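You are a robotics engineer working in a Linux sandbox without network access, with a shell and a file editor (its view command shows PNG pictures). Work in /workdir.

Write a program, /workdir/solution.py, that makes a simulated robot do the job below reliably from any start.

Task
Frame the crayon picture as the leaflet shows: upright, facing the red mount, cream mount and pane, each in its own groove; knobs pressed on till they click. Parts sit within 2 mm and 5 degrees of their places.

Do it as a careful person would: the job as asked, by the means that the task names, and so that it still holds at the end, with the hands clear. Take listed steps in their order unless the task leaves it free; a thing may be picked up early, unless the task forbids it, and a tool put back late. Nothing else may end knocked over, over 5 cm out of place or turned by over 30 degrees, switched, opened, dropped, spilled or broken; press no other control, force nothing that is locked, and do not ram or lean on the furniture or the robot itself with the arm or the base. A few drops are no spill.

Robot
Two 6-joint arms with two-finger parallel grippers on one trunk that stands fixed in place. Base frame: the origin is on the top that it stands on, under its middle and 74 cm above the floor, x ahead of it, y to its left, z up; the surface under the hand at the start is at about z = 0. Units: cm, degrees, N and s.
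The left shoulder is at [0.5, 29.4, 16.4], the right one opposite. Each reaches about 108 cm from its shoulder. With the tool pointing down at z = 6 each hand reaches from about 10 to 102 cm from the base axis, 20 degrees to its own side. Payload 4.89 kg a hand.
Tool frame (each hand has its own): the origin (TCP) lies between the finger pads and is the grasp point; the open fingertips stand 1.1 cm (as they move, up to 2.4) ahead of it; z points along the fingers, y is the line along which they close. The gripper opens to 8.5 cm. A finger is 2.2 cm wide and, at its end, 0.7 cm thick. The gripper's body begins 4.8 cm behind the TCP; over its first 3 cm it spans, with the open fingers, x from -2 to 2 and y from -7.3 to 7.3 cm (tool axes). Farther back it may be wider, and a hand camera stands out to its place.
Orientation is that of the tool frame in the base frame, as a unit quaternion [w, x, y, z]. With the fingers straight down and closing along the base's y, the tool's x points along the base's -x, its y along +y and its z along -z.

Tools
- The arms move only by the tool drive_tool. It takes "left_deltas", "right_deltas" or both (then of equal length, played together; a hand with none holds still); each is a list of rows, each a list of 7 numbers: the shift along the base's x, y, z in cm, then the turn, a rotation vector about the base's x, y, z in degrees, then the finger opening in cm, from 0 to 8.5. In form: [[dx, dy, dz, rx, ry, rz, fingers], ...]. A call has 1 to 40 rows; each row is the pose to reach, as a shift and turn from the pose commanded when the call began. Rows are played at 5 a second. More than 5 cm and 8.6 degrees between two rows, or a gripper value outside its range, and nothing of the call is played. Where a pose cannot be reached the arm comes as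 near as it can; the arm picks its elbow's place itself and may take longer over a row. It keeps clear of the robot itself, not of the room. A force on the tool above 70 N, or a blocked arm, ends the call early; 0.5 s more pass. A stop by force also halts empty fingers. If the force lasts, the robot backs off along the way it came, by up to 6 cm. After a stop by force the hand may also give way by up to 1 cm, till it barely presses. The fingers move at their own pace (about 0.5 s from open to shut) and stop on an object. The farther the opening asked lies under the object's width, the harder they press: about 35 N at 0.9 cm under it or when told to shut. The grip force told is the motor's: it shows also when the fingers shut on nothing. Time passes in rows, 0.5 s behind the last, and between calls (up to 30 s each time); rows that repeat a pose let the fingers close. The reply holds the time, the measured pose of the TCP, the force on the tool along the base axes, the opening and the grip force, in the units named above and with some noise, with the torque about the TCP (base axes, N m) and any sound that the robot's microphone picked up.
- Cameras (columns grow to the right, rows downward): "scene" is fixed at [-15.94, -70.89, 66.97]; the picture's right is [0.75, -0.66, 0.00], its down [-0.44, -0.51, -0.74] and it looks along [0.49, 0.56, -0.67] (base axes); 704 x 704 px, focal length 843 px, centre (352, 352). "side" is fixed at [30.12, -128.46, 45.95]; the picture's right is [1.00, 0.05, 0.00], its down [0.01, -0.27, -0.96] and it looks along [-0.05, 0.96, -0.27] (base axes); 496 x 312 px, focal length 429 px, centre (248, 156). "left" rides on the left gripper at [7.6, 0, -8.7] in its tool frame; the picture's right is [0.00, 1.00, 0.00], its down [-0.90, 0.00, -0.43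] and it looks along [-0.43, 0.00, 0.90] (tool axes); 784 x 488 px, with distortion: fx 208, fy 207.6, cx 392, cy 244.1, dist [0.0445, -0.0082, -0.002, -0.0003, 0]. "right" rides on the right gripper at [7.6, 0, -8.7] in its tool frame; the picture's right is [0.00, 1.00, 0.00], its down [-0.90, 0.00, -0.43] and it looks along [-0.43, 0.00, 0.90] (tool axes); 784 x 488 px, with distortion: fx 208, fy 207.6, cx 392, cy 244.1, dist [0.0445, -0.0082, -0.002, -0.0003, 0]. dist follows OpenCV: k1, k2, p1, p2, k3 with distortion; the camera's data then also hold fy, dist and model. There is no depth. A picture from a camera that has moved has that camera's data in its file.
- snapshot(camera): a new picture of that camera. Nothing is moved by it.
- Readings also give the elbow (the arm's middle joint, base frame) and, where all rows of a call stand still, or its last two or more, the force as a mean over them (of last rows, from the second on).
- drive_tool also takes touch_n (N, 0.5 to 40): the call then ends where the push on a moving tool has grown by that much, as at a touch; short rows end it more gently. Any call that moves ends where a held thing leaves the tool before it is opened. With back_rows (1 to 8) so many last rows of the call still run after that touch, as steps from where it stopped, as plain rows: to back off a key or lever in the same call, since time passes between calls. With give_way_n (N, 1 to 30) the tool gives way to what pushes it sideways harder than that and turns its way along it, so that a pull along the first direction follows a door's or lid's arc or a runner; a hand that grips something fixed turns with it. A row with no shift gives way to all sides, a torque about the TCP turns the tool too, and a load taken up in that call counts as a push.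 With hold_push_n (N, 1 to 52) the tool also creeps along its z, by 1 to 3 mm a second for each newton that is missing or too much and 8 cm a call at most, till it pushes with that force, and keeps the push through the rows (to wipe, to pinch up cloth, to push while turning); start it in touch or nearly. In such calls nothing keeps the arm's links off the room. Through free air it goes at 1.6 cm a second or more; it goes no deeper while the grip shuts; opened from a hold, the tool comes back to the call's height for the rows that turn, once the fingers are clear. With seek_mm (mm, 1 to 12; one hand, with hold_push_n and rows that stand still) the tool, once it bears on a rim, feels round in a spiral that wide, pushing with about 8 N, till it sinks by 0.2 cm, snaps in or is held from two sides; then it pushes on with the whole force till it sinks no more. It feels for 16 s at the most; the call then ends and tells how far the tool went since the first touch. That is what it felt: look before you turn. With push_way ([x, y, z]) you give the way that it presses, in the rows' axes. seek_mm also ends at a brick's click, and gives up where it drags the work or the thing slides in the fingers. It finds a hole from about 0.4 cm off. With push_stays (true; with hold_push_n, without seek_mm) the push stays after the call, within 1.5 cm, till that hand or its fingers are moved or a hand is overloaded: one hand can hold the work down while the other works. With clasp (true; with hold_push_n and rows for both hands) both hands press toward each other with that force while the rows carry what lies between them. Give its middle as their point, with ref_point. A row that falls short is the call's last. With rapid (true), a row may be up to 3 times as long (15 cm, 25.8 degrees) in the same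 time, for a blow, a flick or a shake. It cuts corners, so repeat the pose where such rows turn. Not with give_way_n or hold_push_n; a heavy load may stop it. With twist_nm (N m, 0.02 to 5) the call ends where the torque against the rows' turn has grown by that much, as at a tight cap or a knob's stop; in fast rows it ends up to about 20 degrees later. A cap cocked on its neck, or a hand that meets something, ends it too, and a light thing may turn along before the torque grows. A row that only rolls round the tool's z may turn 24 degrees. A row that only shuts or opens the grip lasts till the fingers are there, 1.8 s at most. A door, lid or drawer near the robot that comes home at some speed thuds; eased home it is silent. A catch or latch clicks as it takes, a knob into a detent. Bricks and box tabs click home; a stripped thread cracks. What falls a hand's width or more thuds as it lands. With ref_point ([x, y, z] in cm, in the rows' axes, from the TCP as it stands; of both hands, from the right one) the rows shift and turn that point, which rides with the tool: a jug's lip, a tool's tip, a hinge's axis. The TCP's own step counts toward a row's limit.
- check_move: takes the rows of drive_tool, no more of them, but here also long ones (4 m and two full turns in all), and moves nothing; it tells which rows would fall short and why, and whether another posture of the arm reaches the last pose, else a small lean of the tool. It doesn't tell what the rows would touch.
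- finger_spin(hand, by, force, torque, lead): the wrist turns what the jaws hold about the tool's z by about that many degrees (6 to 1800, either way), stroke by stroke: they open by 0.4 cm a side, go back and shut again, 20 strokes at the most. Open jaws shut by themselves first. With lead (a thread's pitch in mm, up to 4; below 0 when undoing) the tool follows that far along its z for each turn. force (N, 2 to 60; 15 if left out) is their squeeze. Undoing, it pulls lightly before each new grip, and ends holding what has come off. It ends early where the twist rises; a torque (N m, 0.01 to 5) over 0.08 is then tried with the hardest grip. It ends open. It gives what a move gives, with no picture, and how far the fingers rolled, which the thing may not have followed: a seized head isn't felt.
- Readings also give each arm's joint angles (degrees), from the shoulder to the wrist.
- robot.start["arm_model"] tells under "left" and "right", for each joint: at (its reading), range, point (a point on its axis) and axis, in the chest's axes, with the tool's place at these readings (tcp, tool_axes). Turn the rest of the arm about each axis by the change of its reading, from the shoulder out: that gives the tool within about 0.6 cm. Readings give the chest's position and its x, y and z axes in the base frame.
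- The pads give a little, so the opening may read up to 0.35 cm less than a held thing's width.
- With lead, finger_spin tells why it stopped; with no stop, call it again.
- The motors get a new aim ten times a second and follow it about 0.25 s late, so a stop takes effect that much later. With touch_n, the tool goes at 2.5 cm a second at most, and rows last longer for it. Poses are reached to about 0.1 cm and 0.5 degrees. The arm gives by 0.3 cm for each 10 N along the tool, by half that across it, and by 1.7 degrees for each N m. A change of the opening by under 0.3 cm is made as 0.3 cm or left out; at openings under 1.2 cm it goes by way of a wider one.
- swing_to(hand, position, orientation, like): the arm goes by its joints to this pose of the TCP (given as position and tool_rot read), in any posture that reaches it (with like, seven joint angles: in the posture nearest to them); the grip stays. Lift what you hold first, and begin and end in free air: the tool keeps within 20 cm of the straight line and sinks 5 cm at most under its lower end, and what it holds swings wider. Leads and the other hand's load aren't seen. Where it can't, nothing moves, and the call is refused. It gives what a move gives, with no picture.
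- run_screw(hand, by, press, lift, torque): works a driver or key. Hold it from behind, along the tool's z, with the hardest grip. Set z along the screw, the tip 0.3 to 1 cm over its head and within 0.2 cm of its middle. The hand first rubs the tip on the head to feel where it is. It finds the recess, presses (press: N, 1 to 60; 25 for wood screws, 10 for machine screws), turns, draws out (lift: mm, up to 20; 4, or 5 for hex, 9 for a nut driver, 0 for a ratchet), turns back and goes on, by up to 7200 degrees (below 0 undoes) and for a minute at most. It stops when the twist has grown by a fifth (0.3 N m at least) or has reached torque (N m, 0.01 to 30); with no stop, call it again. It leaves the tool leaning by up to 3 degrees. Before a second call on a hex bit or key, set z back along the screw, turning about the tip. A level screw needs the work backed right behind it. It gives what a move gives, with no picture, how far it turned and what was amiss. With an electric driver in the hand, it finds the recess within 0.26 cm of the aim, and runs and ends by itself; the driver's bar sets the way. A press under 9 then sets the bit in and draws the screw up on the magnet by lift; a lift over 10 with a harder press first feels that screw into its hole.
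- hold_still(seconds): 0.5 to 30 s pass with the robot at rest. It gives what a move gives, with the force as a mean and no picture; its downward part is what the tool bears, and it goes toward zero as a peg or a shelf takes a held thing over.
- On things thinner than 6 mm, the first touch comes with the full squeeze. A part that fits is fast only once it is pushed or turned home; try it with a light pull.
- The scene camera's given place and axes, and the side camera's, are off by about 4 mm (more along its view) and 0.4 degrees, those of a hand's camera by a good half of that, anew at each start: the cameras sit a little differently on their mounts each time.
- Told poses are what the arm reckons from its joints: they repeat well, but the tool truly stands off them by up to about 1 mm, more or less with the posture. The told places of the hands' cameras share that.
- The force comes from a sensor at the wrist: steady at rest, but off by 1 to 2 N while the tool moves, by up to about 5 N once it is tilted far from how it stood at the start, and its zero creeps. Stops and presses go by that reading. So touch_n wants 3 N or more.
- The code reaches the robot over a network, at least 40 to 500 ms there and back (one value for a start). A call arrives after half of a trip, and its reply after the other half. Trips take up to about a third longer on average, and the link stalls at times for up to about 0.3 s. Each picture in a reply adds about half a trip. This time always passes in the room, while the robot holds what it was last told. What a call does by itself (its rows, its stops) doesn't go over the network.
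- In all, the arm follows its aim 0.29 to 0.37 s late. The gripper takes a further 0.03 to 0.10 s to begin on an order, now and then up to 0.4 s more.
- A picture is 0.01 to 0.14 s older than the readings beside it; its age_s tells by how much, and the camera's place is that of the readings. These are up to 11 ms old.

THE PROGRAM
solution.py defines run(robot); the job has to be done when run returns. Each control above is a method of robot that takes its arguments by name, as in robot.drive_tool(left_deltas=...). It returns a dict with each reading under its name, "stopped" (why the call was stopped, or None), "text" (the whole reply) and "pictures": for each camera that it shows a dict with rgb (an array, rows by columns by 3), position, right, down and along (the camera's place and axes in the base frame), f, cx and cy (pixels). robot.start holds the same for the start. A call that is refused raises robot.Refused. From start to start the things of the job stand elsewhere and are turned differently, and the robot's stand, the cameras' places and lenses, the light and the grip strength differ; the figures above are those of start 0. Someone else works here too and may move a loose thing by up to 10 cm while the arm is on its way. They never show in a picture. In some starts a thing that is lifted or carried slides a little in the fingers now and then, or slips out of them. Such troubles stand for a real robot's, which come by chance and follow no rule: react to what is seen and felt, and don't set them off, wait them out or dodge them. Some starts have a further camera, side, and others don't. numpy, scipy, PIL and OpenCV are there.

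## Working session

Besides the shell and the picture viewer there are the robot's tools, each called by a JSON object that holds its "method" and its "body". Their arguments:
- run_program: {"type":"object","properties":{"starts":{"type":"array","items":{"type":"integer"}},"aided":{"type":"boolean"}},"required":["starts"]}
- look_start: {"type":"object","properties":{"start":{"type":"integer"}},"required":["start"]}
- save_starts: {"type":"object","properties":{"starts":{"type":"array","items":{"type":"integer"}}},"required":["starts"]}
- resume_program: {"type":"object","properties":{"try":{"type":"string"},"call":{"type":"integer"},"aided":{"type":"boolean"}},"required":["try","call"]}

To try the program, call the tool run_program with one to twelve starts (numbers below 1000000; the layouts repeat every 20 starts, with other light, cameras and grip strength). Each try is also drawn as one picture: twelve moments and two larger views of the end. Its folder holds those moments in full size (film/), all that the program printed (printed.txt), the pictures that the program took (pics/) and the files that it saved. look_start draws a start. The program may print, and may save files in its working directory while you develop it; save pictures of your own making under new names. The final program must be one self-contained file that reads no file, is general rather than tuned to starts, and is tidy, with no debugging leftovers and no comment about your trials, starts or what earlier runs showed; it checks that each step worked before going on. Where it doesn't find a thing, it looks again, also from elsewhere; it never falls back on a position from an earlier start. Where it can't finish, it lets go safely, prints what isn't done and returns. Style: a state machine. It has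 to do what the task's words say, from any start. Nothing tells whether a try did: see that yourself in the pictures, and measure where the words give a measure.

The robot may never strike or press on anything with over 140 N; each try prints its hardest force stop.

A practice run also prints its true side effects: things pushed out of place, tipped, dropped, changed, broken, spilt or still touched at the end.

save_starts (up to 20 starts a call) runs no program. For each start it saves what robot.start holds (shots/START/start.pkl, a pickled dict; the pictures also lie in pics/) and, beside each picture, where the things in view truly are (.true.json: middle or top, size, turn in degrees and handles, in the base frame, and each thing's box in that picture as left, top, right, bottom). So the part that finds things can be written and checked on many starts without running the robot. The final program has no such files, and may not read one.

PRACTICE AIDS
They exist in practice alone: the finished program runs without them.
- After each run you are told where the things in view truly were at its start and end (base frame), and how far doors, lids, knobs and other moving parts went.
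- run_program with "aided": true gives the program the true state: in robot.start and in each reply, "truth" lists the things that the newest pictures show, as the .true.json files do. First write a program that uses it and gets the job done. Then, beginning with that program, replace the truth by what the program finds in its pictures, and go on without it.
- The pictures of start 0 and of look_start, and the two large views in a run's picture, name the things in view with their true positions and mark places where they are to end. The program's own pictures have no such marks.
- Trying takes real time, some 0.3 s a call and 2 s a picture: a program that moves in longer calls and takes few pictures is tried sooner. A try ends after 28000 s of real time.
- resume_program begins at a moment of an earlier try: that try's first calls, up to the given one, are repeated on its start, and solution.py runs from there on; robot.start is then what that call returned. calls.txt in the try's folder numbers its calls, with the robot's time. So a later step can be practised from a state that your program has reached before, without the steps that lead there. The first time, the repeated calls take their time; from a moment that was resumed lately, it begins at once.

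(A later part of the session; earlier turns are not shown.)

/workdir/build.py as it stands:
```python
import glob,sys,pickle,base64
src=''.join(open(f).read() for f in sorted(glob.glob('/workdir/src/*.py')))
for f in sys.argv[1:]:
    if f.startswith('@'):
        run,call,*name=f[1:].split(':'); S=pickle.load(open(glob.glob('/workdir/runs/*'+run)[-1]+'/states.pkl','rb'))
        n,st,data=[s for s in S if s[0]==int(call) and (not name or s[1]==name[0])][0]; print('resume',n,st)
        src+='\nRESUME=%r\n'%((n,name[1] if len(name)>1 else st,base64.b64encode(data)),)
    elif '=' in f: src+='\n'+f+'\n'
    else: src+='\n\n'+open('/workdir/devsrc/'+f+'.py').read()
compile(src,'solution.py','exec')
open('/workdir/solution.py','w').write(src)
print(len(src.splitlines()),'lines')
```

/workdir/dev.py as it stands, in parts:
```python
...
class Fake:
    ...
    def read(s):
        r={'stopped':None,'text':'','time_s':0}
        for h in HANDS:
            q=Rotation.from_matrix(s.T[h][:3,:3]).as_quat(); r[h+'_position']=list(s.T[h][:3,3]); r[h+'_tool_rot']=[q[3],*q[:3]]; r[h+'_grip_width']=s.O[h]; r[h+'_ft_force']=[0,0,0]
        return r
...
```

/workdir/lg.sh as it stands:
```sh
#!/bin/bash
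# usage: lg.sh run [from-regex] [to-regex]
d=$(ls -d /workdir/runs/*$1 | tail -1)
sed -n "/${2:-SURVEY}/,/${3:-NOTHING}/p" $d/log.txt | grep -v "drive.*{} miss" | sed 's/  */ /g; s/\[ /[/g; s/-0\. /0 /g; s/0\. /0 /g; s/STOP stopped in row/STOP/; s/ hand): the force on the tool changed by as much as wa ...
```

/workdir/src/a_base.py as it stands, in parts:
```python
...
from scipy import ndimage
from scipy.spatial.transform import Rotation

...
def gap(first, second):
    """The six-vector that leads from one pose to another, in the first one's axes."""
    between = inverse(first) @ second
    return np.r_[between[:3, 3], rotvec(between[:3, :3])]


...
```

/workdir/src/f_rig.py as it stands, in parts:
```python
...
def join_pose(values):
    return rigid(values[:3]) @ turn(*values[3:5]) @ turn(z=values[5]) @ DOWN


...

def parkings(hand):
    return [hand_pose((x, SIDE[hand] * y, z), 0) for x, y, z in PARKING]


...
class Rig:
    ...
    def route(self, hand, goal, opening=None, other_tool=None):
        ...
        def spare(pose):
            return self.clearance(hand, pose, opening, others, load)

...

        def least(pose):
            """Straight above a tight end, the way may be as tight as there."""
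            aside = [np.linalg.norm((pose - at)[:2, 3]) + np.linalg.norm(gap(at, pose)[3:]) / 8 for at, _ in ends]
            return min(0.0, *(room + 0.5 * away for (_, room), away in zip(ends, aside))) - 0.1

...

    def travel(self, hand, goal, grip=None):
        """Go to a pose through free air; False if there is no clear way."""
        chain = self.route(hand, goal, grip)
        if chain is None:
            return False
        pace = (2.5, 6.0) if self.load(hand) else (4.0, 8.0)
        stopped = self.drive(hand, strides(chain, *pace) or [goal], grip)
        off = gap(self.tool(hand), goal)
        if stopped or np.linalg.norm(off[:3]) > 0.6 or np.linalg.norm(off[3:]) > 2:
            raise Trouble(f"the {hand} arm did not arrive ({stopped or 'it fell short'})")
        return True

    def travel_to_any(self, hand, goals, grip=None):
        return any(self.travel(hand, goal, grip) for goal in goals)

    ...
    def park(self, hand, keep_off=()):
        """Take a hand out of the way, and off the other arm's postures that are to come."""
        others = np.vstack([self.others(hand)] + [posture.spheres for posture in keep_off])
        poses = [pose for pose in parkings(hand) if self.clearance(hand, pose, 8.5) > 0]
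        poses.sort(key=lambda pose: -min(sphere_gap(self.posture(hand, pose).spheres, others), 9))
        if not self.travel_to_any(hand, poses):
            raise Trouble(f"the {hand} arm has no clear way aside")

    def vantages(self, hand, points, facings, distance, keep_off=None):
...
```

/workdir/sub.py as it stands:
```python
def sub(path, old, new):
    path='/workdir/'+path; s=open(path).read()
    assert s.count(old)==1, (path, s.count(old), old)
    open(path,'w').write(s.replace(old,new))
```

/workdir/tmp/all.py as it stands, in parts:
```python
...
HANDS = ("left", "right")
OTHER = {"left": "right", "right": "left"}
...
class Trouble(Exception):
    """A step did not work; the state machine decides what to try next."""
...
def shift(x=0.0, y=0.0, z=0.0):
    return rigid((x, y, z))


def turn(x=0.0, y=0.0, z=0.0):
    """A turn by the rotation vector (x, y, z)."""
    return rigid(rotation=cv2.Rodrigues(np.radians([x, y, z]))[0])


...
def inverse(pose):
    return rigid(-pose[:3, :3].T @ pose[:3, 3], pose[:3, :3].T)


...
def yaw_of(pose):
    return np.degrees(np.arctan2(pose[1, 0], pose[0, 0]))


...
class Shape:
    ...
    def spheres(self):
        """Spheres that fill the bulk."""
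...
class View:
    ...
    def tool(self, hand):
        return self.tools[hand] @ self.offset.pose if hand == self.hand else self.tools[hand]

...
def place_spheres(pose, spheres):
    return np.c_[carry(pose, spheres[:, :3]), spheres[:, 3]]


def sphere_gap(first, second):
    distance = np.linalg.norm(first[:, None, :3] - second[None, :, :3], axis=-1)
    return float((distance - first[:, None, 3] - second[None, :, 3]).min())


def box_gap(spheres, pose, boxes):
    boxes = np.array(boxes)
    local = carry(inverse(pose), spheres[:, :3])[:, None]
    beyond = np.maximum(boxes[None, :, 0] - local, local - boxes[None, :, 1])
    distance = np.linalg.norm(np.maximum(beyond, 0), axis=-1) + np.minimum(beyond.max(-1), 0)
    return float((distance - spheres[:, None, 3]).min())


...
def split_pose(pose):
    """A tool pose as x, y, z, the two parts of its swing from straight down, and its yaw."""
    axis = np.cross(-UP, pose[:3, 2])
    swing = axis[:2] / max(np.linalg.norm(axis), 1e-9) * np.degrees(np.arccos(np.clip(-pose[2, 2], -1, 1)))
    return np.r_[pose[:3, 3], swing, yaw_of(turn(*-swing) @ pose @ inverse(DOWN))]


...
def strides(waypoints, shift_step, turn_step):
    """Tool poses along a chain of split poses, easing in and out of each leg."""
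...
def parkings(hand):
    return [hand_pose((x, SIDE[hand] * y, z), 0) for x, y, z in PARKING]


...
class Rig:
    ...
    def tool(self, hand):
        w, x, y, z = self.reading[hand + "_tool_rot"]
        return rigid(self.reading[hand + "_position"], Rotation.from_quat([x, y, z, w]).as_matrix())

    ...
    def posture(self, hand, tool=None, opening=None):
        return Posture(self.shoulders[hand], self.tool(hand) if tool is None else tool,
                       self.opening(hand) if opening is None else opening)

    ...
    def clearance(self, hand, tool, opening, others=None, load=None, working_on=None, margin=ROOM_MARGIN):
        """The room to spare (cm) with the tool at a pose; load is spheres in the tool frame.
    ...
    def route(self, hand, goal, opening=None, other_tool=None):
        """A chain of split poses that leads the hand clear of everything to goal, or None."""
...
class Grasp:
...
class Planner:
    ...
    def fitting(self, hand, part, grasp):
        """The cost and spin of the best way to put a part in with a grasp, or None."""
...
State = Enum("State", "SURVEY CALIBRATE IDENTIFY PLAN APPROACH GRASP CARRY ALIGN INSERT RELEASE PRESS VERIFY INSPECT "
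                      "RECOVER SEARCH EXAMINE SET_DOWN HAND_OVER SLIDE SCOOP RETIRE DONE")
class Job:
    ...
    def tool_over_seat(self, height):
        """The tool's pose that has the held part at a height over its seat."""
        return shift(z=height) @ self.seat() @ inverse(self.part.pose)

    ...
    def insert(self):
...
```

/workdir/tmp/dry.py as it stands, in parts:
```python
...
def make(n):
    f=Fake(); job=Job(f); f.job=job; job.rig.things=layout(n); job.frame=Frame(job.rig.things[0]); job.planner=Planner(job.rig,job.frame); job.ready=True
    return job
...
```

```bash
cd /workdir && cat > tmp/l2.py <<'E'
from tmp.dry import *
job=make(2)
go(job,lambda j,s: s is State.CARRY and j.part.name=='cream mount')
rig=job.rig; hand=job.hand; part=job.part
job.spin=job.planner.fitting(hand, part, Grasp(inverse(part.pose), 0.2, 0))[1]
goal=job.tool_over_seat(17); print(split_pose(rig.tool(hand)),split_pose(goal))
load=place_spheres(part.pose,part.shape.spheres())
for aside in parkings('left'):
    others=rig.others(hand,aside)
    print(aside[:3,3],'%.1f %.1f'%(rig.clearance(hand,rig.tool(hand),0.2,others,load),rig.clearance(hand,goal,0.2,others,load)),[round(rig.clearance(hand,p,0.2,others,load),1) for p in strides([split_pose(rig.tool(hand)),split_pose(goal)],3,12)])
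print([round(rig.clearance(hand,p,0.2,None,load),1) for p in strides([split_pose(rig.tool(hand)),split_pose(goal)],3,12)])
print([round(rig.clearance(hand,shift(z=z)@rig.tool(hand),0.2,None,load),1) for z in range(0,20,2)])
E
./py tmp/l2.py
```

```text
[23.53  47.108 16.839 10.416  0.643 76.737] [ 28.515   8.136  30.936  -9.877  -1.564 -81.   ]
[46. 33. 40.] 0.2 -0.1 [0.6, 1.0, -0.9, -2.3, -3.5, -4.1, -4.6, -4.6, -4.3, -3.4, -1.9, -0.6, -0.8, -0.2, 0.4, -0.1]
[52. 38. 42.] 0.2 -0.1 [0.4, -0.1, -2.0, -3.5, -4.6, -5.4, -6.0, -6.1, -5.8, -4.9, -3.4, -1.4, -0.8, -0.2, 0.4, -0.1]
[54. 46. 44.] -2.8 -0.1 [-3.1, -3.2, -3.8, -5.3, -6.7, -7.7, -8.4, -8.5, -8.2, -7.3, -5.7, -3.6, -1.0, -0.2, 0.4, -0.1]
[44. 52. 42.] -1.5 -0.1 [-2.6, -5.0, -7.0, -8.8, -9.2, -9.5, -9.5, -9.4, -8.6, -8.6, -7.5, -5.5, -3.0, -0.2, 0.4, -0.1]
[40. 28. 46.] -1.1 -0.1 [-1.5, -2.2, -1.9, -0.9, -2.0, -2.6, -2.9, -2.8, -3.0, -2.9, -2.2, -1.2, -0.8, -0.2, 0.4, -0.1]
[30. 62. 42.] -9.2 -0.1 [-10.1, -9.2, -9.6, -9.4, -9.5, -9.3, -9.3, -9.1, -8.2, -6.9, -5.9, -4.3, -2.4, -0.2, 0.4, -0.1]
[40. 34. 56.] 0.2 -0.1 [0.6, 0.4, -1.5, -2.9, -4.1, -4.7, -5.3, -5.4, -5.1, -4.2, -2.7, -0.7, -0.8, -0.2, 0.4, -0.1]
[0.6, 1.4, 2.1, 3.0, 3.8, 2.7, 3.0, 4.7, 2.2, -0.6, -1.4, -0.6, -0.8, -0.2, 0.4, -0.1]
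[0.2, 2.2, -99.0, -99.0, -99.0, -99.0, -99.0, -99.0, -99.0, -99.0]
```

```bash
cd /workdir && cp -r src tmp/src_1330 && cat > tmp/e.py <<'E'
from sub import sub
s=open('src/f_rig.py').read()
a=s.index('        def least(pose):'); b=s.index('    def travel(self')
s=s[:a]+'''        def free(pose):
            """Straight above a tight end, the way may be as tight as there."""
            aside = [np.linalg.norm((pose - at)[:2, 3]) + np.linalg.norm(gap(at, pose)[3:]) / 8 for at, _ in ends]
            return spare(pose) >= min(0.0, *(room + 0.5 * away for (_, room), away in zip(ends, aside))) - 0.1

        def passable(leg):
            poses = strides(leg, 1.5, 6)
            return all(free(pose) for first in (2, 0, 4, 1, 3) for pose in poses[first::5])

        chance, nodes = np.random.default_rng(1), [start, end]
        risen = [np.r_[at[:2], max(start[2], end[2]) + rise, at[3:]]
                 for at in (start, end) for rise in (0, 2, 5, 8, 13, 19, 26)]
        loose = chance.normal(np.linspace(start, end, 70) + (0, 0, 7, 0, 0, 0), (10, 10, 7, 6, 6, 15))
        for more in ([], risen, loose):
            nodes += [node for node in more if free(join_pose(node))]
            if (chain := shortest_chain(np.array(nodes), passable)) is not None:
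                return chain
        return None

'''+s[b:]
s=s.replace('''def parkings(hand):''','''def shortest_chain(nodes, passable):
    """The shortest chain of split poses from the first to the second with only passable legs, or None."""
    legs = nodes[:, None] - nodes[None]
    efforts, passed = np.linalg.norm(legs[..., :3], axis=-1) + np.linalg.norm(legs[..., 3:], axis=-1) / 6 + 3, set()
    for _ in range(150):
        previous, chain = csgraph.dijkstra(efforts, indices=0, return_predecessors=True)[1], [1]
        while chain[0] > 0:
            chain.insert(0, previous[chain[0]])
        if chain[0] < 0:
            break
        for leg in zip(chain, chain[1:]):
            if leg not in passed and not passable(nodes[list(leg)]):
                efforts[leg] = np.inf
                break
            passed.add(leg)
        else:
            return nodes[chain]
    return None


def parkings(hand):''')
open('src/f_rig.py','w').write(s)
sub('src/a_base.py','from scipy.spatial','from scipy.sparse import csgraph\nfrom scipy.spatial')
E
./py tmp/e.py && (./py tmp/dry.py 2 0 1 3 4 5 6 7 8 9 > tmp/o1.txt 2>&1 & ./py tmp/dry.py 10 11 12 13 14 15 16 17 18 19 > tmp/o2.txt 2>&1; wait; cat tmp/o1.txt tmp/o2.txt)
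```

```text
2 post:r(0) post:r(0) pict:l(0) red :l(0) crea:r(36) pane:l(0) rail:r(0) knob:r(0) knob:r(0) 31s
0 post:r(0) post:r(0) pict:l(0) red :l(0) crea:l(0) pane:l(0) rail:r(0) knob:r(15) knob:r(15) 19s
1 post:r(0) post:r(0) pict:l(0) red :l(0) crea:l(0) pane:l(0) rail:r(0) knob:r(0) knob:r(5) 31s
3 post:r(0) post:r(0) pict:l(0) red :l(0) crea:l(10) pane:l(0) rail:r(0) knob:r(5) knob:r(5) 30s
4 post:r(0) post:r(0) pict:l(0) red :l(0) crea:l(14) pane:l(0) rail:r(0) knob:r(0) knob:r(0) 32s
5 post:r(0) post:r(0) pict:l(0) !!APPROACH the right arm has no clear way aside 17s
6 post:r(0) post:r(0) pict:l(0) red :l(0) crea:l(10) pane:l(0) rail:r(0) knob:r(0) knob:r(0) 46s
7 post:r(0) post:r(0) pict:l(0) red :l(0) crea:l(22) pane:l(0) rail:r(0) knob:r(0) knob:r(5) 36s
8 post:r(0) post:r(0) pict:l(5) red :l(0) crea:l(73) pane:l(0) rail:r(0) knob:r(0) knob:r(5) 52s
9 post:r(0) post:r(0) pict:l(0) red :l(0) crea:l(0) pane:l(0) rail:r(0) knob:r(0) knob:r(5) 31s
10 post:r(0) post:r(0) pict:l(0) red :l(0) crea:l(9) pane:l(0) rail:r(0) knob:r(5) knob:r(5) 19s
11 post:r(0) post:r(0) pict:l(0) red :l(0) crea:l(5) pane:l(0) rail:r(0) knob:r(5) knob:r(5) 17s
12 post:r(0) post:r(0) pict:l(0) red :l(0) crea:l(41) pane:l(0) rail:r(0) knob:r(0) knob:r(0) 36s
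13 post:r(0) post:r(0) pict:l(0) red :l(0) crea:l(0) pane:l(0) rail:r(0) knob:r(0) knob:r(0) 29s
14 post:r(0) post:r(0) pict:l(5) red :l(0) crea:l(52) pane:l(0) rail:r(0) knob:r(5) knob:r(5) 34s
15 post:r(0) post:r(0) pict:l(5) red :l(0) crea:l(22) pane:l(0) rail:r(0) knob:r(5) knob:r(19) 30s
16 post:r(0) post:r(0) pict:l(0) red :l(0) crea:l(5) pane:l(0) rail:r(0) knob:r(0) knob:r(0) 40s
17 post:r(0) post:r(0) pict:l(0) red :l(0) crea:l(0) pane:l(0) rail:r(0) knob:r(0) knob:r(5) 53s
18 post:r(0) post:r(0) pict:l(0) red :l(0) crea:l(5) pane:l(0) rail:r(0) knob:r(0) knob:r(0) 51s
19 post:r(0) post:r(0) pict:l(0) red :l(0) crea:l(0) pane:l(0) rail:r(0) knob:r(5) knob:r(5) 28s
```

```bash
cd /workdir && cat > tmp/l2.py <<'E'
from tmp.dry import *
job=make(5)
print(go(job,lambda j,s: s is State.APPROACH and j.part.name=='red mount'))
rig=job.rig
for t in job.rig.things[:4]: print(t.name,t.pose[:2,3],yaw_of(t.pose))
for h in HANDS: print(h,split_pose(rig.tool(h)),rig.posture(h).roll,rig.posture(h).heading,rig.clearance(h,rig.tool(h),8.5,rig.others(h)))
for p in parkings('right'):
    t=time.time(); r=rig.route('right',p); print(p[:3,3],rig.clearance('right',p,8.5,rig.others('right')),r is not None,time.time()-t)
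print(rig.route('left',parkings('left')[0]))
E
./py tmp/l2.py
```

```text
['post:r(0)', 'post:r(0)', 'pict:l(0)', '!!APPROACH the right arm has no clear way aside']
foot [27.4 -3.4] -99.0
leaflet [52.85 -2.5 ] 0.0
board [ 34.264 -33.456] -96.00000000000001
board [34.602 33.27 ] -98.0
left [  10.274  -17.841   13.786  -15.532  -20.249 -101.095] 24.19474198054409 -79.80967228945566 2.200212987042125
right [ 25.992 -12.289  23.3     0.     -0.     81.   ] -46.91036184047267 -34.08963815952731 2.4390079450627518
[ 46. -33.  40.] -2.707425323416385 False 0.014679908752441406
[ 52. -38.  42.] -2.3451537903143764 False 0.01734185218811035
[ 54. -46.  44.] -2.086705449410716 False 0.014202356338500977
[ 44. -52.  42.] -0.941824771157358 False 0.015331506729125977
[ 40. -28.  46.] -2.6918328873158996 False 0.013811588287353516
[ 30. -62.  42.] 3.8098693309880973 False 4.746884346008301
[ 40. -34.  56.] -2.55327305705518 False 0.012965679168701172
[[  10.274  -17.841   13.786  -15.532  -20.249 -101.095]
 [  11.981    2.917   15.699   -9.689   -7.222  -66.551]
 [  46.      33.      40.       0.      -0.       0.   ]]
```

```bash
cd /workdir && cat > tmp/e.py <<'E'
from sub import sub
sub('src/f_rig.py','''        others = np.vstack([self.others(hand)] + [posture.spheres for posture in keep_off])
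        poses = [pose for pose in parkings(hand) if self.clearance(hand, pose, 8.5) > 0]
        poses.sort(key=lambda pose: -min(sphere_gap(self.posture(hand, pose).spheres, others), 9))
        if not self.travel_to_any(hand, poses):
            raise Trouble(f"the {hand} arm has no clear way aside")
''','''        other = OTHER[hand]

        def go(hand, keep_off):
            others = np.vstack([self.others(hand)] + [posture.spheres for posture in keep_off])
            poses = [pose for pose in parkings(hand) if self.clearance(hand, pose, 8.5) > 0]
            poses.sort(key=lambda pose: -min(sphere_gap(self.posture(hand, pose).spheres, others), 9))
            return self.travel_to_any(hand, poses)

        if not (go(hand, keep_off) or not self.load(other) and go(other, ()) and go(hand, keep_off)):
            raise Trouble(f"the {hand} arm has no clear way aside")
''')
E
./py tmp/e.py && ./py tmp/dry.py 5 && cat > tmp/dry2.py <<'E'
# layouts with a board or the foot moved
from tmp.dry import *
dev.print=lambda *a:None
for seed in map(int,sys.argv[1:]):
    t0=time.time(); rng=np.random.default_rng(seed); job=make(seed%20); T=job.rig.things
    for tries in range(200):
        k=rng.choice([0,2,3,3]); old=T[k].pose; a=rng.uniform(0,2*np.pi); d=rng.uniform(3,10)
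        T[k].pose=shift(d*np.cos(a),d*np.sin(a))@old@turn(z=rng.uniform(-15,15))
        sp=place_spheres(T[k].pose,T[k].shape.spheres())
        if all(box_gap(sp,t.pose,t.shape.bulk)>1 for t in T[:4] if t is not T[k]) and np.abs(sp[:,1]).max()<60 and sp[:,0].min()>14: break
        T[k].pose=old
    print(seed,T[k].name,k,T[k].pose[:2,3].round(0),' '.join(go(job)),'%.0fs'%(time.time()-t0),flush=True)
E
(./py tmp/dry2.py $(seq 20 31) > tmp/o1.txt 2>&1 & ./py tmp/dry2.py $(seq 32 43) > tmp/o2.txt 2>&1; wait; cat tmp/o1.txt tmp/o2.txt)
```

```text
5 post:r(0) post:r(0) pict:l(0) red :l(0) crea:l(5) pane:l(0) rail:r(0) knob:r(0) knob:r(5) 58s
20 foot 0 [28. -2.] post:r(0) post:r(0) pict:l(0) red :l(0) crea:l(0) pane:l(0) rail:r(0) knob:r(15) knob:r(15) 35s
21 foot 0 [27. -7.] post:r(0) post:r(0) pict:l(0) red :l(0) crea:l(0) pane:l(0) rail:r(0) knob:r(0) knob:r(5) 74s
22 board 3 [34. 45.] post:r(0) post:r(0) pict:l(0) red :l(0) crea:l(10) pane:l(0) rail:r(0) knob:r(0) knob:r(0) 50s
23 foot 0 [32. -3.] post:r(0) post:r(0) pict:l(0) red :l(0) crea:l(10) pane:l(0) rail:r(0) knob:r(5) knob:r(5) 42s
24 board 2 [ 31. -26.] post:r(0) post:r(0) pict:l(0) red :l(0) crea:l(14) pane:l(0) rail:r(0) knob:r(0) knob:r(5) 38s
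25 board 3 [39. 33.] post:r(0) post:r(0) pict:l(0) red :l(0) crea:l(0) pane:l(0) rail:r(0) knob:r(0) knob:r(5) 33s
26 board 3 [33. 43.] post:r(0) post:r(0) pict:l(0) red :l(0) crea:l(10) pane:l(0) rail:r(0) knob:r(0) knob:r(0) 32s
27 foot 0 [34. 10.] post:r(0) post:r(0) pict:l(0) red :l(0) crea:l(22) pane:l(0) rail:r(0) knob:r(0) knob:r(5) 38s
28 board 3 [34. 40.] post:r(0) post:r(0) pict:l(0) red :l(0) crea:l(10) pane:l(0) rail:r(0) knob:r(0) knob:r(5) 38s
29 foot 0 [34. -6.] post:r(0) post:r(0) pict:l(0) red :l(0) crea:l(0) pane:l(0) rail:r(0) knob:r(0) knob:r(5) 35s
30 foot 0 [30. -1.] post:r(0) post:r(0) pict:l(0) red :l(0) crea:l(5) pane:l(0) rail:r(0) knob:r(5) knob:r(5) 22s
31 board 3 [39. 35.] post:r(0) post:r(0) pict:l(0) red :l(0) crea:l(0) pane:l(0) rail:r(0) knob:r(5) knob:r(5) 34s
32 foot 0 [28. -1.] post:r(0) post:r(0) pict:l(0) red :l(0) crea:l(41) pane:l(0) rail:r(0) knob:r(0) knob:r(0) 59s
33 board 3 [40. 46.] post:r(0) post:r(0) pict:l(0) red :l(0) crea:l(0) pane:l(0) rail:r(0) knob:r(0) knob:r(0) 52s
34 foot 0 [33.  2.] post:r(0) post:r(0) pict:l(5) red :l(0) crea:l(52) pane:l(0) rail:r(0) knob:r(5) knob:r(5) 57s
35 board 2 [ 33. -42.] post:r(0) post:r(0) pict:l(5) red :l(0) crea:l(22) pane:l(0) rail:r(0) knob:r(5) knob:r(5) 42s
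36 board 3 [32. 35.] post:r(0) post:r(0) pict:l(0) red :l(0) crea:r(27) pane:l(0) rail:r(0) knob:r(0) knob:r(0) 42s
37 foot 0 [ 39. -17.] post:r(0) post:r(0) pict:l(0) red :l(0) crea:l(0) pane:l(0) rail:r(0) knob:r(0) knob:r(5) 31s
38 foot 0 [27. 21.] post:l(0) post:r(0) pict:l(0) red :l(0) crea:l(5) pane:l(0) rail:r(0) knob:r(0) knob:r(0) 37s
39 foot 0 [ 33. -14.] post:r(0) post:r(0) pict:l(0) red :l(0) crea:l(0) pane:l(0) rail:r(0) knob:r(5) knob:r(5) 31s
40 foot 0 [31. -9.] post:r(0) post:r(0) pict:l(0) red :l(0) crea:l(0) pane:l(0) rail:r(0) knob:r(15) knob:r(15) 47s
41 foot 0 [34. -8.] post:r(0) post:r(0) pict:l(0) red :l(0) crea:l(0) pane:l(0) rail:r(0) knob:r(0) knob:r(5) 39s
42 board 3 [33. 45.] post:r(0) post:r(0) pict:l(0) red :l(0) crea:l(37) pane:l(0) rail:r(0) knob:r(0) knob:r(0) 34s
43 board 3 [35. 33.] post:r(0) post:r(0) pict:l(0) red :l(0) crea:l(0) pane:l(0) rail:r(0) knob:r(5) knob:r(5) 31s
```

```bash
cd /workdir && python3 build.py log MOST_ATTEMPTS=6
```

```text
2419 lines
```

{"method": "run_program", "body": {"starts": [122,127,128,132,134,103], "aided": true}}

```text
start 122: the program ran to its end; ended at 802 s after 305 calls; force stops 0; side effects: none; picture: runs/028_start122/film.png
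truly, at the start (base frame, cm): slate frame foot middle [28.4, 11.1, 1.3], turned 99.0 degrees; grooved frame post middle [39.8, -20.0, 8.8], turned -93.0 degrees; grooved frame post middle [39.4, -27.4, 8.8], turned -93.0 degrees; frame top rail middle [34.1, -12.7, 3.3], turned -3.0 degrees; mounted crayon picture middle [28.6, 42.9, 6.7], turned -103.0 degrees; red window mount middle [40.7, 40.2, 6.6], turned -103.0 degrees; cream window mount middle [22.6, 44.3, 6.6], turned -103.0 degrees; acrylic pane middle [34.6, 41.6, 6.6], turned -103.0 degrees; brass frame knob middle [27.8, -19.4, 2.7], turned -93.0 degrees; brass frame knob middle [27.4, -26.9, 2.7], turned -93.0 degrees; sheet board middle [32.5, 42.0, 0.9], turned -103.0 degrees; picture frame leaflet middle [61.7, 6.4, 13.3], turned -90.0 degrees; frame parts board middle [33.7, -20.7, 1.6], turned -93.0 degrees
truly, at the end (base frame, cm): slate frame foot middle [28.4, 11.1, 1.3], turned 99.0 degrees; grooved frame post middle [27.0, 20.0, 9.4], turned -81.0 degrees; grooved frame post middle [29.9, 2.2, 9.4], turned 99.0 degrees; frame top rail middle [28.4, 11.1, 15.7], turned 99.0 degrees; mounted crayon picture middle [29.5, 11.3, 8.7], turned -81.0 degrees; red window mount middle [28.7, 11.1, 8.7], turned -81.0 degrees; cream window mount middle [28.1, 11.0, 8.7], turned -81.0 degrees; acrylic pane middle [27.4, 10.9, 8.7], turned -81.0 degrees; brass frame knob middle [26.9, 20.3, 17.3], turned -50.0 degrees; brass frame knob middle [29.9, 1.9, 17.3], turned -81.0 degrees; sheet board middle [32.5, 42.0, 0.9], turned -103.0 degrees; frame parts board middle [33.7, -20.7, 1.6], turned -93.0 degrees; picture frame leaflet middle [61.7, 6.4, 13.3], turned -90.0 degrees
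The picture is framed.
mounted 9 clicks 2

start 127: the program ran to its end; ended at 853 s after 311 calls; force stops 0; side effects: none; picture: runs/028_start127/film.png
truly, at the start (base frame, cm): slate frame foot middle [35.4, 6.1, 1.3], turned -45.0 degrees; grooved frame post middle [40.4, -27.0, 8.8], turned -96.0 degrees; grooved frame post middle [39.7, -34.5, 8.8], turned -96.0 degrees; frame top rail middle [35.2, -19.5, 3.3], turned -6.0 degrees; mounted crayon picture middle [27.2, 39.3, 6.7], turned -80.0 degrees; red window mount middle [39.4, 41.6, 6.6], turned -80.0 degrees; cream window mount middle [21.2, 38.2, 6.6], turned -80.0 degrees; acrylic pane middle [33.3, 40.4, 6.6], turned -80.0 degrees; brass frame knob middle [28.5, -25.8, 2.7], turned -96.0 degrees; brass frame knob middle [27.7, -33.3, 2.7], turned -96.0 degrees; picture frame leaflet middle [60.8, 9.7, 13.3], turned -92.0 degrees; frame parts board middle [34.4, -27.4, 1.6], turned -96.0 degrees; sheet board middle [31.2, 40.0, 0.9], turned -80.0 degrees
truly, at the end (base frame, cm): slate frame foot middle [35.4, 6.1, 1.3], turned -45.0 degrees; grooved frame post middle [41.7, -0.3, 9.4], turned 135.0 degrees; grooved frame post middle [29.1, 12.5, 9.4], turned -46.0 degrees; frame top rail middle [35.4, 6.1, 15.7], turned 134.0 degrees; mounted crayon picture middle [36.2, 6.8, 8.7], turned -45.0 degrees; red window mount middle [35.7, 6.4, 8.7], turned -45.0 degrees; cream window mount middle [35.2, 5.9, 8.7], turned -45.0 degrees; acrylic pane middle [34.6, 5.4, 8.7], turned -45.0 degrees; brass frame knob middle [28.9, 12.7, 17.3], turned -76.0 degrees; brass frame knob middle [41.9, -0.5, 17.3], turned -76.0 degrees; frame parts board middle [34.4, -27.4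, 1.6], turned -96.0 degrees; picture frame leaflet middle [60.8, 9.7, 13.3], turned -92.0 degrees; sheet board middle [31.1, 40.0, 0.9], turned -80.0 degrees
The picture is framed.
mounted 9 clicks 2

start 128: the program ran to its end; ended at 1443 s after 458 calls; force stops 0; side effects: none; picture: runs/028_start128/film.png
truly, at the start (base frame, cm): slate frame foot middle [31.2, 6.7, 1.3], turned 45.0 degrees; grooved frame post middle [34.5, -22.3, 8.8], turned -85.0 degrees; grooved frame post middle [35.2, -29.8, 8.8], turned -85.0 degrees; frame top rail middle [27.9, -16.0, 3.3], turned 5.0 degrees; mounted crayon picture middle [25.3, 38.3, 6.7], turned -95.0 degrees; red window mount middle [37.8, 37.3, 6.6], turned -95.0 degrees; cream window mount middle [19.2, 38.7, 6.6], turned -95.0 degrees; acrylic pane middle [31.5, 37.8, 6.6], turned -95.0 degrees; brass frame knob middle [22.6, -23.5, 2.7], turned -85.0 degrees; brass frame knob middle [23.3, -31.0, 2.7], turned -85.0 degrees; picture frame leaflet middle [57.5, -5.2, 13.3], turned -91.0 degrees; sheet board middle [29.4, 37.9, 0.9], turned -95.0 degrees
truly, at the end (base frame, cm): slate frame foot middle [31.2, 6.7, 1.3], turned 45.0 degrees; grooved frame post middle [32.1, 7.5, 3.6], turned 65.0 degrees; grooved frame post middle [40.1, -8.8, 1.8], turned 79.0 degrees; frame top rail middle [31.2, 6.5, 5.3], turned 44.0 degrees; mounted crayon picture middle [16.3, 15.3, 1.1], turned -140.0 degrees; red window mount middle [17.9, 13.7, 1.2], turned -140.0 degrees; cream window mount middle [22.1, 12.2, 1.6], turned -135.0 degrees; acrylic pane middle [24.0, 11.2, 1.9], turned -134.0 degrees; brass frame knob middle [22.5, -23.6, 2.7], turned -85.0 degrees; brass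 frame knob middle [23.2, -31.1, 2.7], turned -85.0 degrees; sheet board middle [29.3, 37.9, 0.9], turned -95.0 degrees; picture frame leaflet middle [57.6, -5.2, 13.3], turned -91.0 degrees; frame parts board middle [28.6, -24.1, 1.6], turned -85.0 degrees
insert: the rail did not go in
verify: the rail is not where it was
verify: the rail is not where it was
verify: the rail is not where it was
verify: the rail is not where it was
grasp: the fingers did not get the rail
Not done: the rail is not put in; the knob is not put in; the knob is not put in
mounted 6 clicks 0

start 132: the program crashed; ended at 474 s after 172 calls; force stops 0; side effects: frame mount cream is still touched; picture: runs/028_start132/film.png
truly, at the start (base frame, cm): slate frame foot middle [31.5, 8.0, 1.3], turned 67.0 degrees; grooved frame post middle [44.5, -28.7, 8.8], turned -86.0 degrees; grooved frame post middle [44.9, -36.2, 8.8], turned -86.0 degrees; frame top rail middle [38.0, -22.1, 3.3], turned 4.0 degrees; mounted crayon picture middle [28.2, 40.3, 6.7], turned -90.0 degrees; red window mount middle [40.7, 40.2, 6.6], turned -90.0 degrees; cream window mount middle [22.1, 40.3, 6.6], turned -90.0 degrees; acrylic pane middle [34.4, 40.3, 6.6], turned -90.0 degrees; brass frame knob middle [32.5, -29.5, 2.7], turned -86.0 degrees; brass frame knob middle [33.0, -36.9, 2.7], turned -86.0 degrees; picture frame leaflet middle [61.4, 9.0, 13.3], turned -88.0 degrees; frame parts board middle [38.5, -30.1, 1.6], turned -86.0 degrees; sheet board middle [32.3, 40.3, 0.9], turned -90.0 degrees
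truly, at the end (base frame, cm): slate frame foot middle [31.5, 8.0, 1.3], turned 67.0 degrees; grooved frame post middle [35.0, 16.2, 9.4], turned -113.0 degrees; grooved frame post middle [28.0, -0.3, 9.4], turned 67.0 degrees; frame top rail middle [38.0, -22.1, 3.3], turned 4.0 degrees; mounted crayon picture middle [32.4, 7.5, 8.7], turned -113.0 degrees; red window mount middle [31.8, 7.8, 8.7], turned -113.0 degrees; cream window mount middle [37.8, 9.3, 32.1], turned 91.0 degrees; acrylic pane middle [34.5, 40.2, 6.6], turned -90.0 degrees; brass frame knob middle [32.5, -29.5, 2.7], turned -86.0 degrees; brass frame knob middle [33.0, -36.9, 2.7], turned -86.0 degrees; picture frame leaflet middle [61.4, 9.0, 13.3], turned -88.0 degrees
insert: the cream mount did not go in
mounted 4 clicks 0
Traceback (most recent call last):
  File "solution.py", line 2413, in run
    try: job.run()
         ~~~~~~~^^
  File "solution.py", line 1882, in run
    state = getattr(self, state.name.lower())()
  File "solution.py", line 2348, in g
    try: return f(self)
                ~^^^^^^
  File "solution.py", line 2035, in carry
    rig.reach(hand, [self.tool_over_seat(handling.hover)])
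    ~~~~~~~~~^^^^^^^^^^^^^^^^^^^^^^^^^^^^^^^^^^^^^^^^^^^^^
  File "solution.py", line 1151, in reach
    if self.route(hand, goal, grip, aside) and self.travel(OTHER[hand], aside):
       ~~~~~~~~~~^^^^^^^^^^^^^^^^^^^^^^^^^
ValueError: The truth value of an array with more than one element is ambiguous. Use a.any() or a.all()

start 134: the program crashed; ended at 262 s after 82 calls; force stops 0; side effects: frame post1 is still touched; picture: runs/028_start134/film.png
truly, at the start (base frame, cm): slate frame foot middle [30.1, 5.1, 1.3], turned -81.0 degrees; grooved frame post middle [38.4, -34.2, 8.8], turned -86.0 degrees; grooved frame post middle [39.0, -41.7, 8.8], turned -86.0 degrees; frame top rail middle [31.9, -27.7, 3.3], turned 4.0 degrees; mounted crayon picture middle [24.9, 38.1, 6.7], turned -90.0 degrees; red window mount middle [37.4, 38.2, 6.6], turned -90.0 degrees; cream window mount middle [18.8, 38.1, 6.6], turned -90.0 degrees; acrylic pane middle [31.1, 38.2, 6.6], turned -90.0 degrees; brass frame knob middle [26.5, -35.1, 2.7], turned -86.0 degrees; brass frame knob middle [27.0, -42.6, 2.7], turned -86.0 degrees; picture frame leaflet middle [57.1, 5.6, 13.3], turned -88.0 degrees; sheet board middle [29.0, 38.2, 0.9], turned -90.0 degrees; frame parts board middle [32.5, -35.7, 1.6], turned -86.0 degrees
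truly, at the end (base frame, cm): slate frame foot middle [30.1, 5.1, 1.3], turned -81.0 degrees; grooved frame post middle [38.4, -34.2, 8.8], turned -86.0 degrees; grooved frame post middle [38.0, -5.9, 31.3], turned -45.0 degrees; frame top rail middle [31.9, -27.7, 3.3], turned 4.0 degrees; mounted crayon picture middle [24.9, 38.1, 6.7], turned -90.0 degrees; red window mount middle [37.4, 38.2, 6.6], turned -90.0 degrees; cream window mount middle [18.8, 38.1, 6.6], turned -90.0 degrees; acrylic pane middle [31.1, 38.2, 6.6], turned -90.0 degrees; brass frame knob middle [26.5, -35.1, 2.7], turned -86.0 degrees; brass frame knob middle [27.0, -42.6, 2.7], turned -86.0 degrees; picture frame leaflet middle [57.1, 5.6, 13.3], turned -88.0 degrees
carry: the left arm did not arrive (it fell short)
carry: the left arm did not arrive (it fell short)
mounted 0 clicks 0
Traceback (most recent call last):
  File "solution.py", line 2413, in run
    try: job.run()
         ~~~~~~~^^
  File "solution.py", line 1882, in run
    state = getattr(self, state.name.lower())()
  File "solution.py", line 2348, in g
    try: return f(self)
                ~^^^^^^
  File "solution.py", line 2035, in carry
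    rig.reach(hand, [self.tool_over_seat(handling.hover)])
    ~~~~~~~~~^^^^^^^^^^^^^^^^^^^^^^^^^^^^^^^^^^^^^^^^^^^^^
  File "solution.py", line 1151, in reach
    if self.route(hand, goal, grip, aside) and self.travel(OTHER[hand], aside):
       ~~~~~~~~~~^^^^^^^^^^^^^^^^^^^^^^^^^
ValueError: The truth value of an array with more than one element is ambiguous. Use a.any() or a.all()

start 103: the program ran to its end; ended at 1334 s after 448 calls; force stops 0; side effects: none; picture: runs/028_start103/film.png
truly, at the start (base frame, cm): slate frame foot middle [34.8, 0.0, 1.3], turned -92.0 degrees; grooved frame post middle [40.7, -37.6, 8.8], turned -82.0 degrees; grooved frame post middle [41.7, -45.0, 8.8], turned -82.0 degrees; frame top rail middle [33.8, -31.5, 3.3], turned 8.0 degrees; mounted crayon picture middle [28.4, 33.1, 6.7], turned -109.0 degrees; red window mount middle [40.2, 29.0, 6.6], turned -109.0 degrees; cream window mount middle [22.6, 35.1, 6.6], turned -109.0 degrees; acrylic pane middle [34.2, 31.0, 6.6], turned -109.0 degrees; brass frame knob middle [28.8, -39.2, 2.7], turned -82.0 degrees; brass frame knob middle [29.8, -46.6, 2.7], turned -82.0 degrees; picture frame leaflet middle [62.5, -2.5, 13.3], turned -90.0 degrees; frame parts board middle [34.9, -39.4, 1.6], turned -82.0 degrees; sheet board middle [32.3, 31.7, 0.9], turned -109.0 degrees
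truly, at the end (base frame, cm): slate frame foot middle [34.8, 0.0, 1.3], turned -92.0 degrees; grooved frame post middle [35.1, 9.0, 9.4], turned -92.0 degrees; grooved frame post middle [34.5, -9.0, 9.4], turned 88.0 degrees; frame top rail middle [34.8, 0.0, 15.7], turned 88.0 degrees; mounted crayon picture middle [35.8, 0.0, 8.7], turned -92.0 degrees; red window mount middle [35.1, 0.0, 8.7], turned -92.0 degrees; cream window mount middle [34.4, 0.1, 8.7], turned -92.0 degrees; acrylic pane middle [33.7, 0.1, 8.7], turned -92.0 degrees; brass frame knob middle [34.4, -9.3, 17.3], turned -27.0 degrees; brass frame knob middle [35.1, 9.3, 17.3], turned -2.0 degrees; frame parts board middle [34.9, -39.4, 1.6], turned -82.0 degrees; sheet board middle [32.2, 31.8, 0.9], turned -109.0 degrees
carry: the right arm did not arrive (stopped in row 12 (right hand): the held thing left the tool; the commanded pose is now the measured one)
carry: the right arm did not arrive (stopped in row 6 (right hand): the held thing left the tool; the commanded pose is now the measured one)
The picture is framed.
mounted 9 clicks 2
```

```bash
cd /workdir && sed -i 's/if self.route(hand, goal, grip, aside) and/if self.route(hand, goal, grip, aside) is not None and/' src/f_rig.py && W=210 ./lg.sh 028_start128 "PLAN cream\|plan left cream" "SEARCH" | grep -v "fit#.*\(foot\|board\)" | tail -100
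```

```text
 407.6 plan left cream mount grasp [-4.06 0 12.28 0 -42. 0 ] open 2.6 direct True
 407.6 == APPROACH cream mount left call 156 cpu 82
 425.9 fit#146 cream mount [43] 0.79 moved [0 0.08 0 1.09 0 -0.03]
 432.1 drive left {'touch_n': 5} miss [-0.01 0.03 -0.03 -0.04 -0.29 -0.11] F [-1.6 -3.4 -1.3] open 2.60 
 434.2 == GRASP cream mount left call 163 cpu 83
 440.6 drive left {'touch_n': 15} rel [13.8 31.23 -0.22 3.18 1.26 40.39] F [-1.1 -2.9 -2.3] open 0.20 
 442.6 == CARRY cream mount left call 167 cpu 83
 453.1 == ALIGN cream mount left call 170 cpu 85
 453.1 fit#156 cream mount [46, 47] 0.62 moved [0.1 0 0.01 0.12 0.01 0.08]
 453.1 fit#159 cream mount [46, 47] 0.72 moved [-0.02 -0.01 0.03 0.11 0.19 0.16]
 453.1 joint#160 [46, 47] foot 0.86 [0.05 -0.01 -0.02 0.02 0.01 0.02] | cream mount 0.73 [-0.06 0 -0.2 -0.03 -0.1 -0.03] | post 0.81 [0.02 -0.02 0.01 0.05 0.02 0.07] | post 0.81 [0.02 0.02 0 -0.06 0.01 -0.09] o
 463.6 drive left {'touch_n': 3} rel [0.05 -0.01 12.8 -0.06 -0.04 -0.11] F [0.1 -0.7 -0.2] open 0.20 
 465.1 == INSERT cream mount left call 176 cpu 87
 469.2 drive left {'touch_n': 4} rel [0 0.05 11.54 -0.06 -0.04 -0.11] F [0.7 -0.9 0.1] open 0.20 
 476.2 drive left {'touch_n': 4} rel [-0.03 0 2.93 -0.06 -0.04 -0.11] F [1.2 -1.3 1.2] open 0.20 
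 478.3 drive left {'touch_n': 4} rel [-0.04 -0.01 2.64 -0.06 -0.04 -0.11] F [0.6 -1.2 0.2] open 0.20 
 478.3 == RELEASE cream mount left call 179 cpu 87
 483.3 == VERIFY cream mount left call 182 cpu 87
 483.3 fit#167 cream mount [49, 50] 0.75 moved [0 0.03 0 -0.09 -0.01 0.06]
 483.3 fit#169 cream mount [49, 50] 0.62 moved [0 0 0 -0.14 0.19 -0.04]
 483.3 fit#171 cream mount [49, 50] 0.50 moved [-0.03 -0.11 0.02 -0.66 -0.05 -0.08]
 483.3 misfit cream mount [0 0.03 0 -0.09 -0.01 0.06]
 483.3 == PLAN left call 184 cpu 89
 483.3 plan left pane grasp [0 0 11.29 0 0 0 ] open 2.6 direct True
 483.3 == APPROACH pane left call 184 cpu 89
 495.2 fit#177 pane [51] 0.86 moved [0 0 0 0.27 0 0.03]
 501.5 drive left {'touch_n': 5} miss [0.02 0.05 0.01 -0.27 -0.09 0.03] F [-0.6 -1.1 0.6] open 2.60 
 507.7 == GRASP pane left call 194 cpu 91
 514.1 drive left {'touch_n': 15} rel [21.82 20.97 -0.02 3.12 1.66 40.14] F [-0.9 -0.6 -0.8] open 0.20 
 516.1 == CARRY pane left call 198 cpu 91
 526.7 == ALIGN pane left call 201 cpu 93
 526.7 fit#187 pane [54, 55] 0.67 moved [0 -0.03 -0.03 0.15 -0.41 0.18]
 526.7 fit#190 pane [54, 55] 0.48 moved [0.04 0.04 -0.07 0.52 -0.43 0.49]
 526.7 joint#191 [54, 55] foot 0.83 [0.01 0 0 0 0.01 -0.01] | pane 0.67 [0 -0.01 -0.07 -0.04 0.02 0.1 ] | post 0.84 [0.01 0.02 0.01 -0.02 0.01 0.09] | post 0.66 [-0.01 -0.01 0 0.01 -0.01 0.01] off [0.01 0.06 0.
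 536.5 drive left {'touch_n': 3} rel [-0.05 0.01 12.74 0.06 -0.18 0.1 ] F [-0.7 -1. -0.4] open 0.20 
 536.5 == INSERT pane left call 205 cpu 95
 540.7 drive left {'touch_n': 4} rel [-0.02 0.01 11.53 0.01 -0.28 0.1 ] F [-0.2 -1.2 -0.3] open 0.20 
 547.2 drive left {'touch_n': 4} rel [0.03 0 3.67 -0.09 -0.24 0 ] F [-0.2 -0.6 -0.3] open 0.20 
 549.2 drive left {'touch_n': 4} rel [0.02 -0.01 3.47 -0.09 -0.24 0 ] F [-0.7 -1.4 0.5] open 0.20 
 549.2 == RELEASE pane left call 208 cpu 95
 554.0 == VERIFY pane left call 211 cpu 95
 554.0 fit#198 pane [57, 58] 0.84 moved [0 0.03 -0.01 -0.01 0.05 0.11]
 554.0 fit#200 pane [57, 58] 0.68 moved [0.01 0.02 -0.03 0.02 0.04 0.11]
 554.0 fit#202 pane [57, 58] 0.67 moved [0.06 0.01 0.01 0.08 0 0.1 ]
 554.0 misfit pane [0 0.03 -0.01 -0.01 0.05 0.11]
 554.0 == PLAN left call 213 cpu 97
 554.0 plan right rail grasp [0 0 1.7 0 0 0 ] open 6.0 direct True
 554.0 == APPROACH rail right call 213 cpu 97
 564.9 fit#208 rail [59] 0.72 moved [0.07 0.02 -0.02 0 0.02 -0.04]
 570.0 drive right {'touch_n': 5} miss [0.01 0 -0.07 0.22 0.11 0.26] F [0.7 0.4 -0.1] open 6.01 
 570.0 == GRASP rail right call 219 cpu 98
 577.2 drive right {'touch_n': 15} rel [-18.48 -13.68 -10.54 -0.23 0.02 -39.75] F [0.6 0.6 -1.4] open 3.60 
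 578.7 == CARRY rail right call 223 cpu 98
 588.1 == ALIGN rail right call 226 cpu 99
 588.1 fit#218 rail [62, 63] 0.79 moved [0 -0.01 0.06 -0.09 0.07 -0.14]
 588.1 fit#221 rail [62, 63] 0.53 moved [0 -0.03 -0.64 0.05 2.33 -0.21]
 588.1 joint#222 [62, 63] foot 0.88 [-0.04 0.1 -0.01 0 0 0.13] | rail 0.78 [0 0 0.01 -0.03 0.07 -0.01] | post 0.81 [-0.01 0.01 0 0 0.02 0.01] | post 0.72 [0.03 0.01 0 -0.01 0.03 0.11] off [0.01 0.07 -0.06 0.02 
 596.3 drive right {'touch_n': 3} rel [-0.01 -0.02 3.05 0.23 0.03 0.3 ] F [0.8 0.6 -1. ] open 3.60 
 596.3 == INSERT rail right call 231 cpu 101
 600.7 drive right {'touch_n': 12} rel [0.02 0 1.94 0.23 -0.59 0.19] F [0.3 0.5 2.6] open 3.60 
 602.8 drive right {'touch_n': 12} rel [-0.03 -0.04 1.21 0 -0.24 0.19] F [0.2 0.2 -2.5] open 3.60 STOP 6 (right) touch
 602.8 !! TROUBLE the rail did not go in
 602.8 == RECOVER rail right call 233 cpu 101
 604.5 drive right {} rel [-0.02 -0.06 1.26 0 -0.24 0.19] F [0.4 0.3 -2.1] open 3.60 
 607.1 drive right {'touch_n': 20} rel [-0.01 -0.01 2.75 0.1 -0.29 0.34] F [0.1 -0.5 -2.8] open 3.60 
 609.6 drive right {'touch_n': 15} rel [-0.05 -0.01 4.83 0.17 0.18 0.34] F [-0.8 -0.6 -3.6] open 3.60 
 611.2 == EXAMINE rail right call 237 cpu 101
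 617.3 drive right {} rel [-4.09 -13.82 19.12 0.27 -0.06 45.24] F [0 0.5 -1.2] open 3.60 ['heard: thud']
 630.9 fit#225 rail [64, 65, 66] 0.45 moved [-0.02 -0.01 -0.15 -0.08 -0.2 0.06]
 630.9 fit#228 rail [64, 65, 66] 0.50 moved [-0.02 0 0.48 -0.05 -2.46 -0.02]
 630.9 fit#231 rail [64, 65, 66] 0.50 moved [0 0 0.01 -0.03 0.01 0 ]
 630.9 fit#234 rail [64, 65, 66] 0.76 moved [-0.03 0.01 0.11 0.26 1.33 0.03]
 630.9 == CARRY rail right call 244 cpu 126
 674.8 == ALIGN rail right call 248 cpu 133
 674.8 fit#246 rail [68, 69] 0.73 moved [-0.03 0 -0.08 0.03 0.24 0.03]
 674.8 fit#249 rail [68, 69] 0.40 moved [-0.13 0.02 -0.6 0.17 1.46 -0.01]
 674.8 joint#250 [68, 69] foot 0.77 [0.13 -0.03 0.07 0 0 -0.14] | rail 0.49 [0 0.01 0.07 -0.08 0.42 -0.05] | post 0.18 [-0.01 0.01 0 -0.01 -0.01 -0.01] | post 0.81 [-0.04 0.02 0.01 -0.01 0.01 0.01] off [0.16 -0
 681.8 drive right {'touch_n': 3} rel [0.06 0 3.03 0 -0.11 -0.14] F [0.7 0.3 -1.5] open 3.60 
 681.8 == INSERT rail right call 252 cpu 134
 686.1 drive right {'touch_n': 12} rel [0.05 0.01 1.81 0.05 -0.01 -0.15] F [0.9 0.6 -0.8] open 3.60 
 688.5 drive right {'touch_n': 12} rel [0.05 0.01 0.29 0.05 -0.01 -0.15] F [0.7 0.4 -1.1] open 3.60 
 692.6 drive right {'touch_n': 12} rel [0.16 -0.02 -0.6 0.13 -0.41 -0.05] F [0.4 0.4 2.7] open 3.60 
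 692.6 == RELEASE rail right call 255 cpu 134
 697.8 == VERIFY rail right call 257 cpu 134
 697.8 fit#255 rail [70, 71] 0.30 moved [0.03 0.06 -0.03 0.05 0.11 -1.1 ]
 697.8 fit#257 rail [70, 71] 0.33 moved [-0.01 -0.02 -0.08 0.36 -0.13 -0.11]
 697.8 fit#259 rail [70, 71] 0.30 moved [0.01 0.08 -0.06 0.11 0.68 -1.15]
 697.8 !! TROUBLE the rail is not where it was
 697.8 == RECOVER rail right call 259 cpu 137
 697.8 == SEARCH rail right call 259 cpu 137
```

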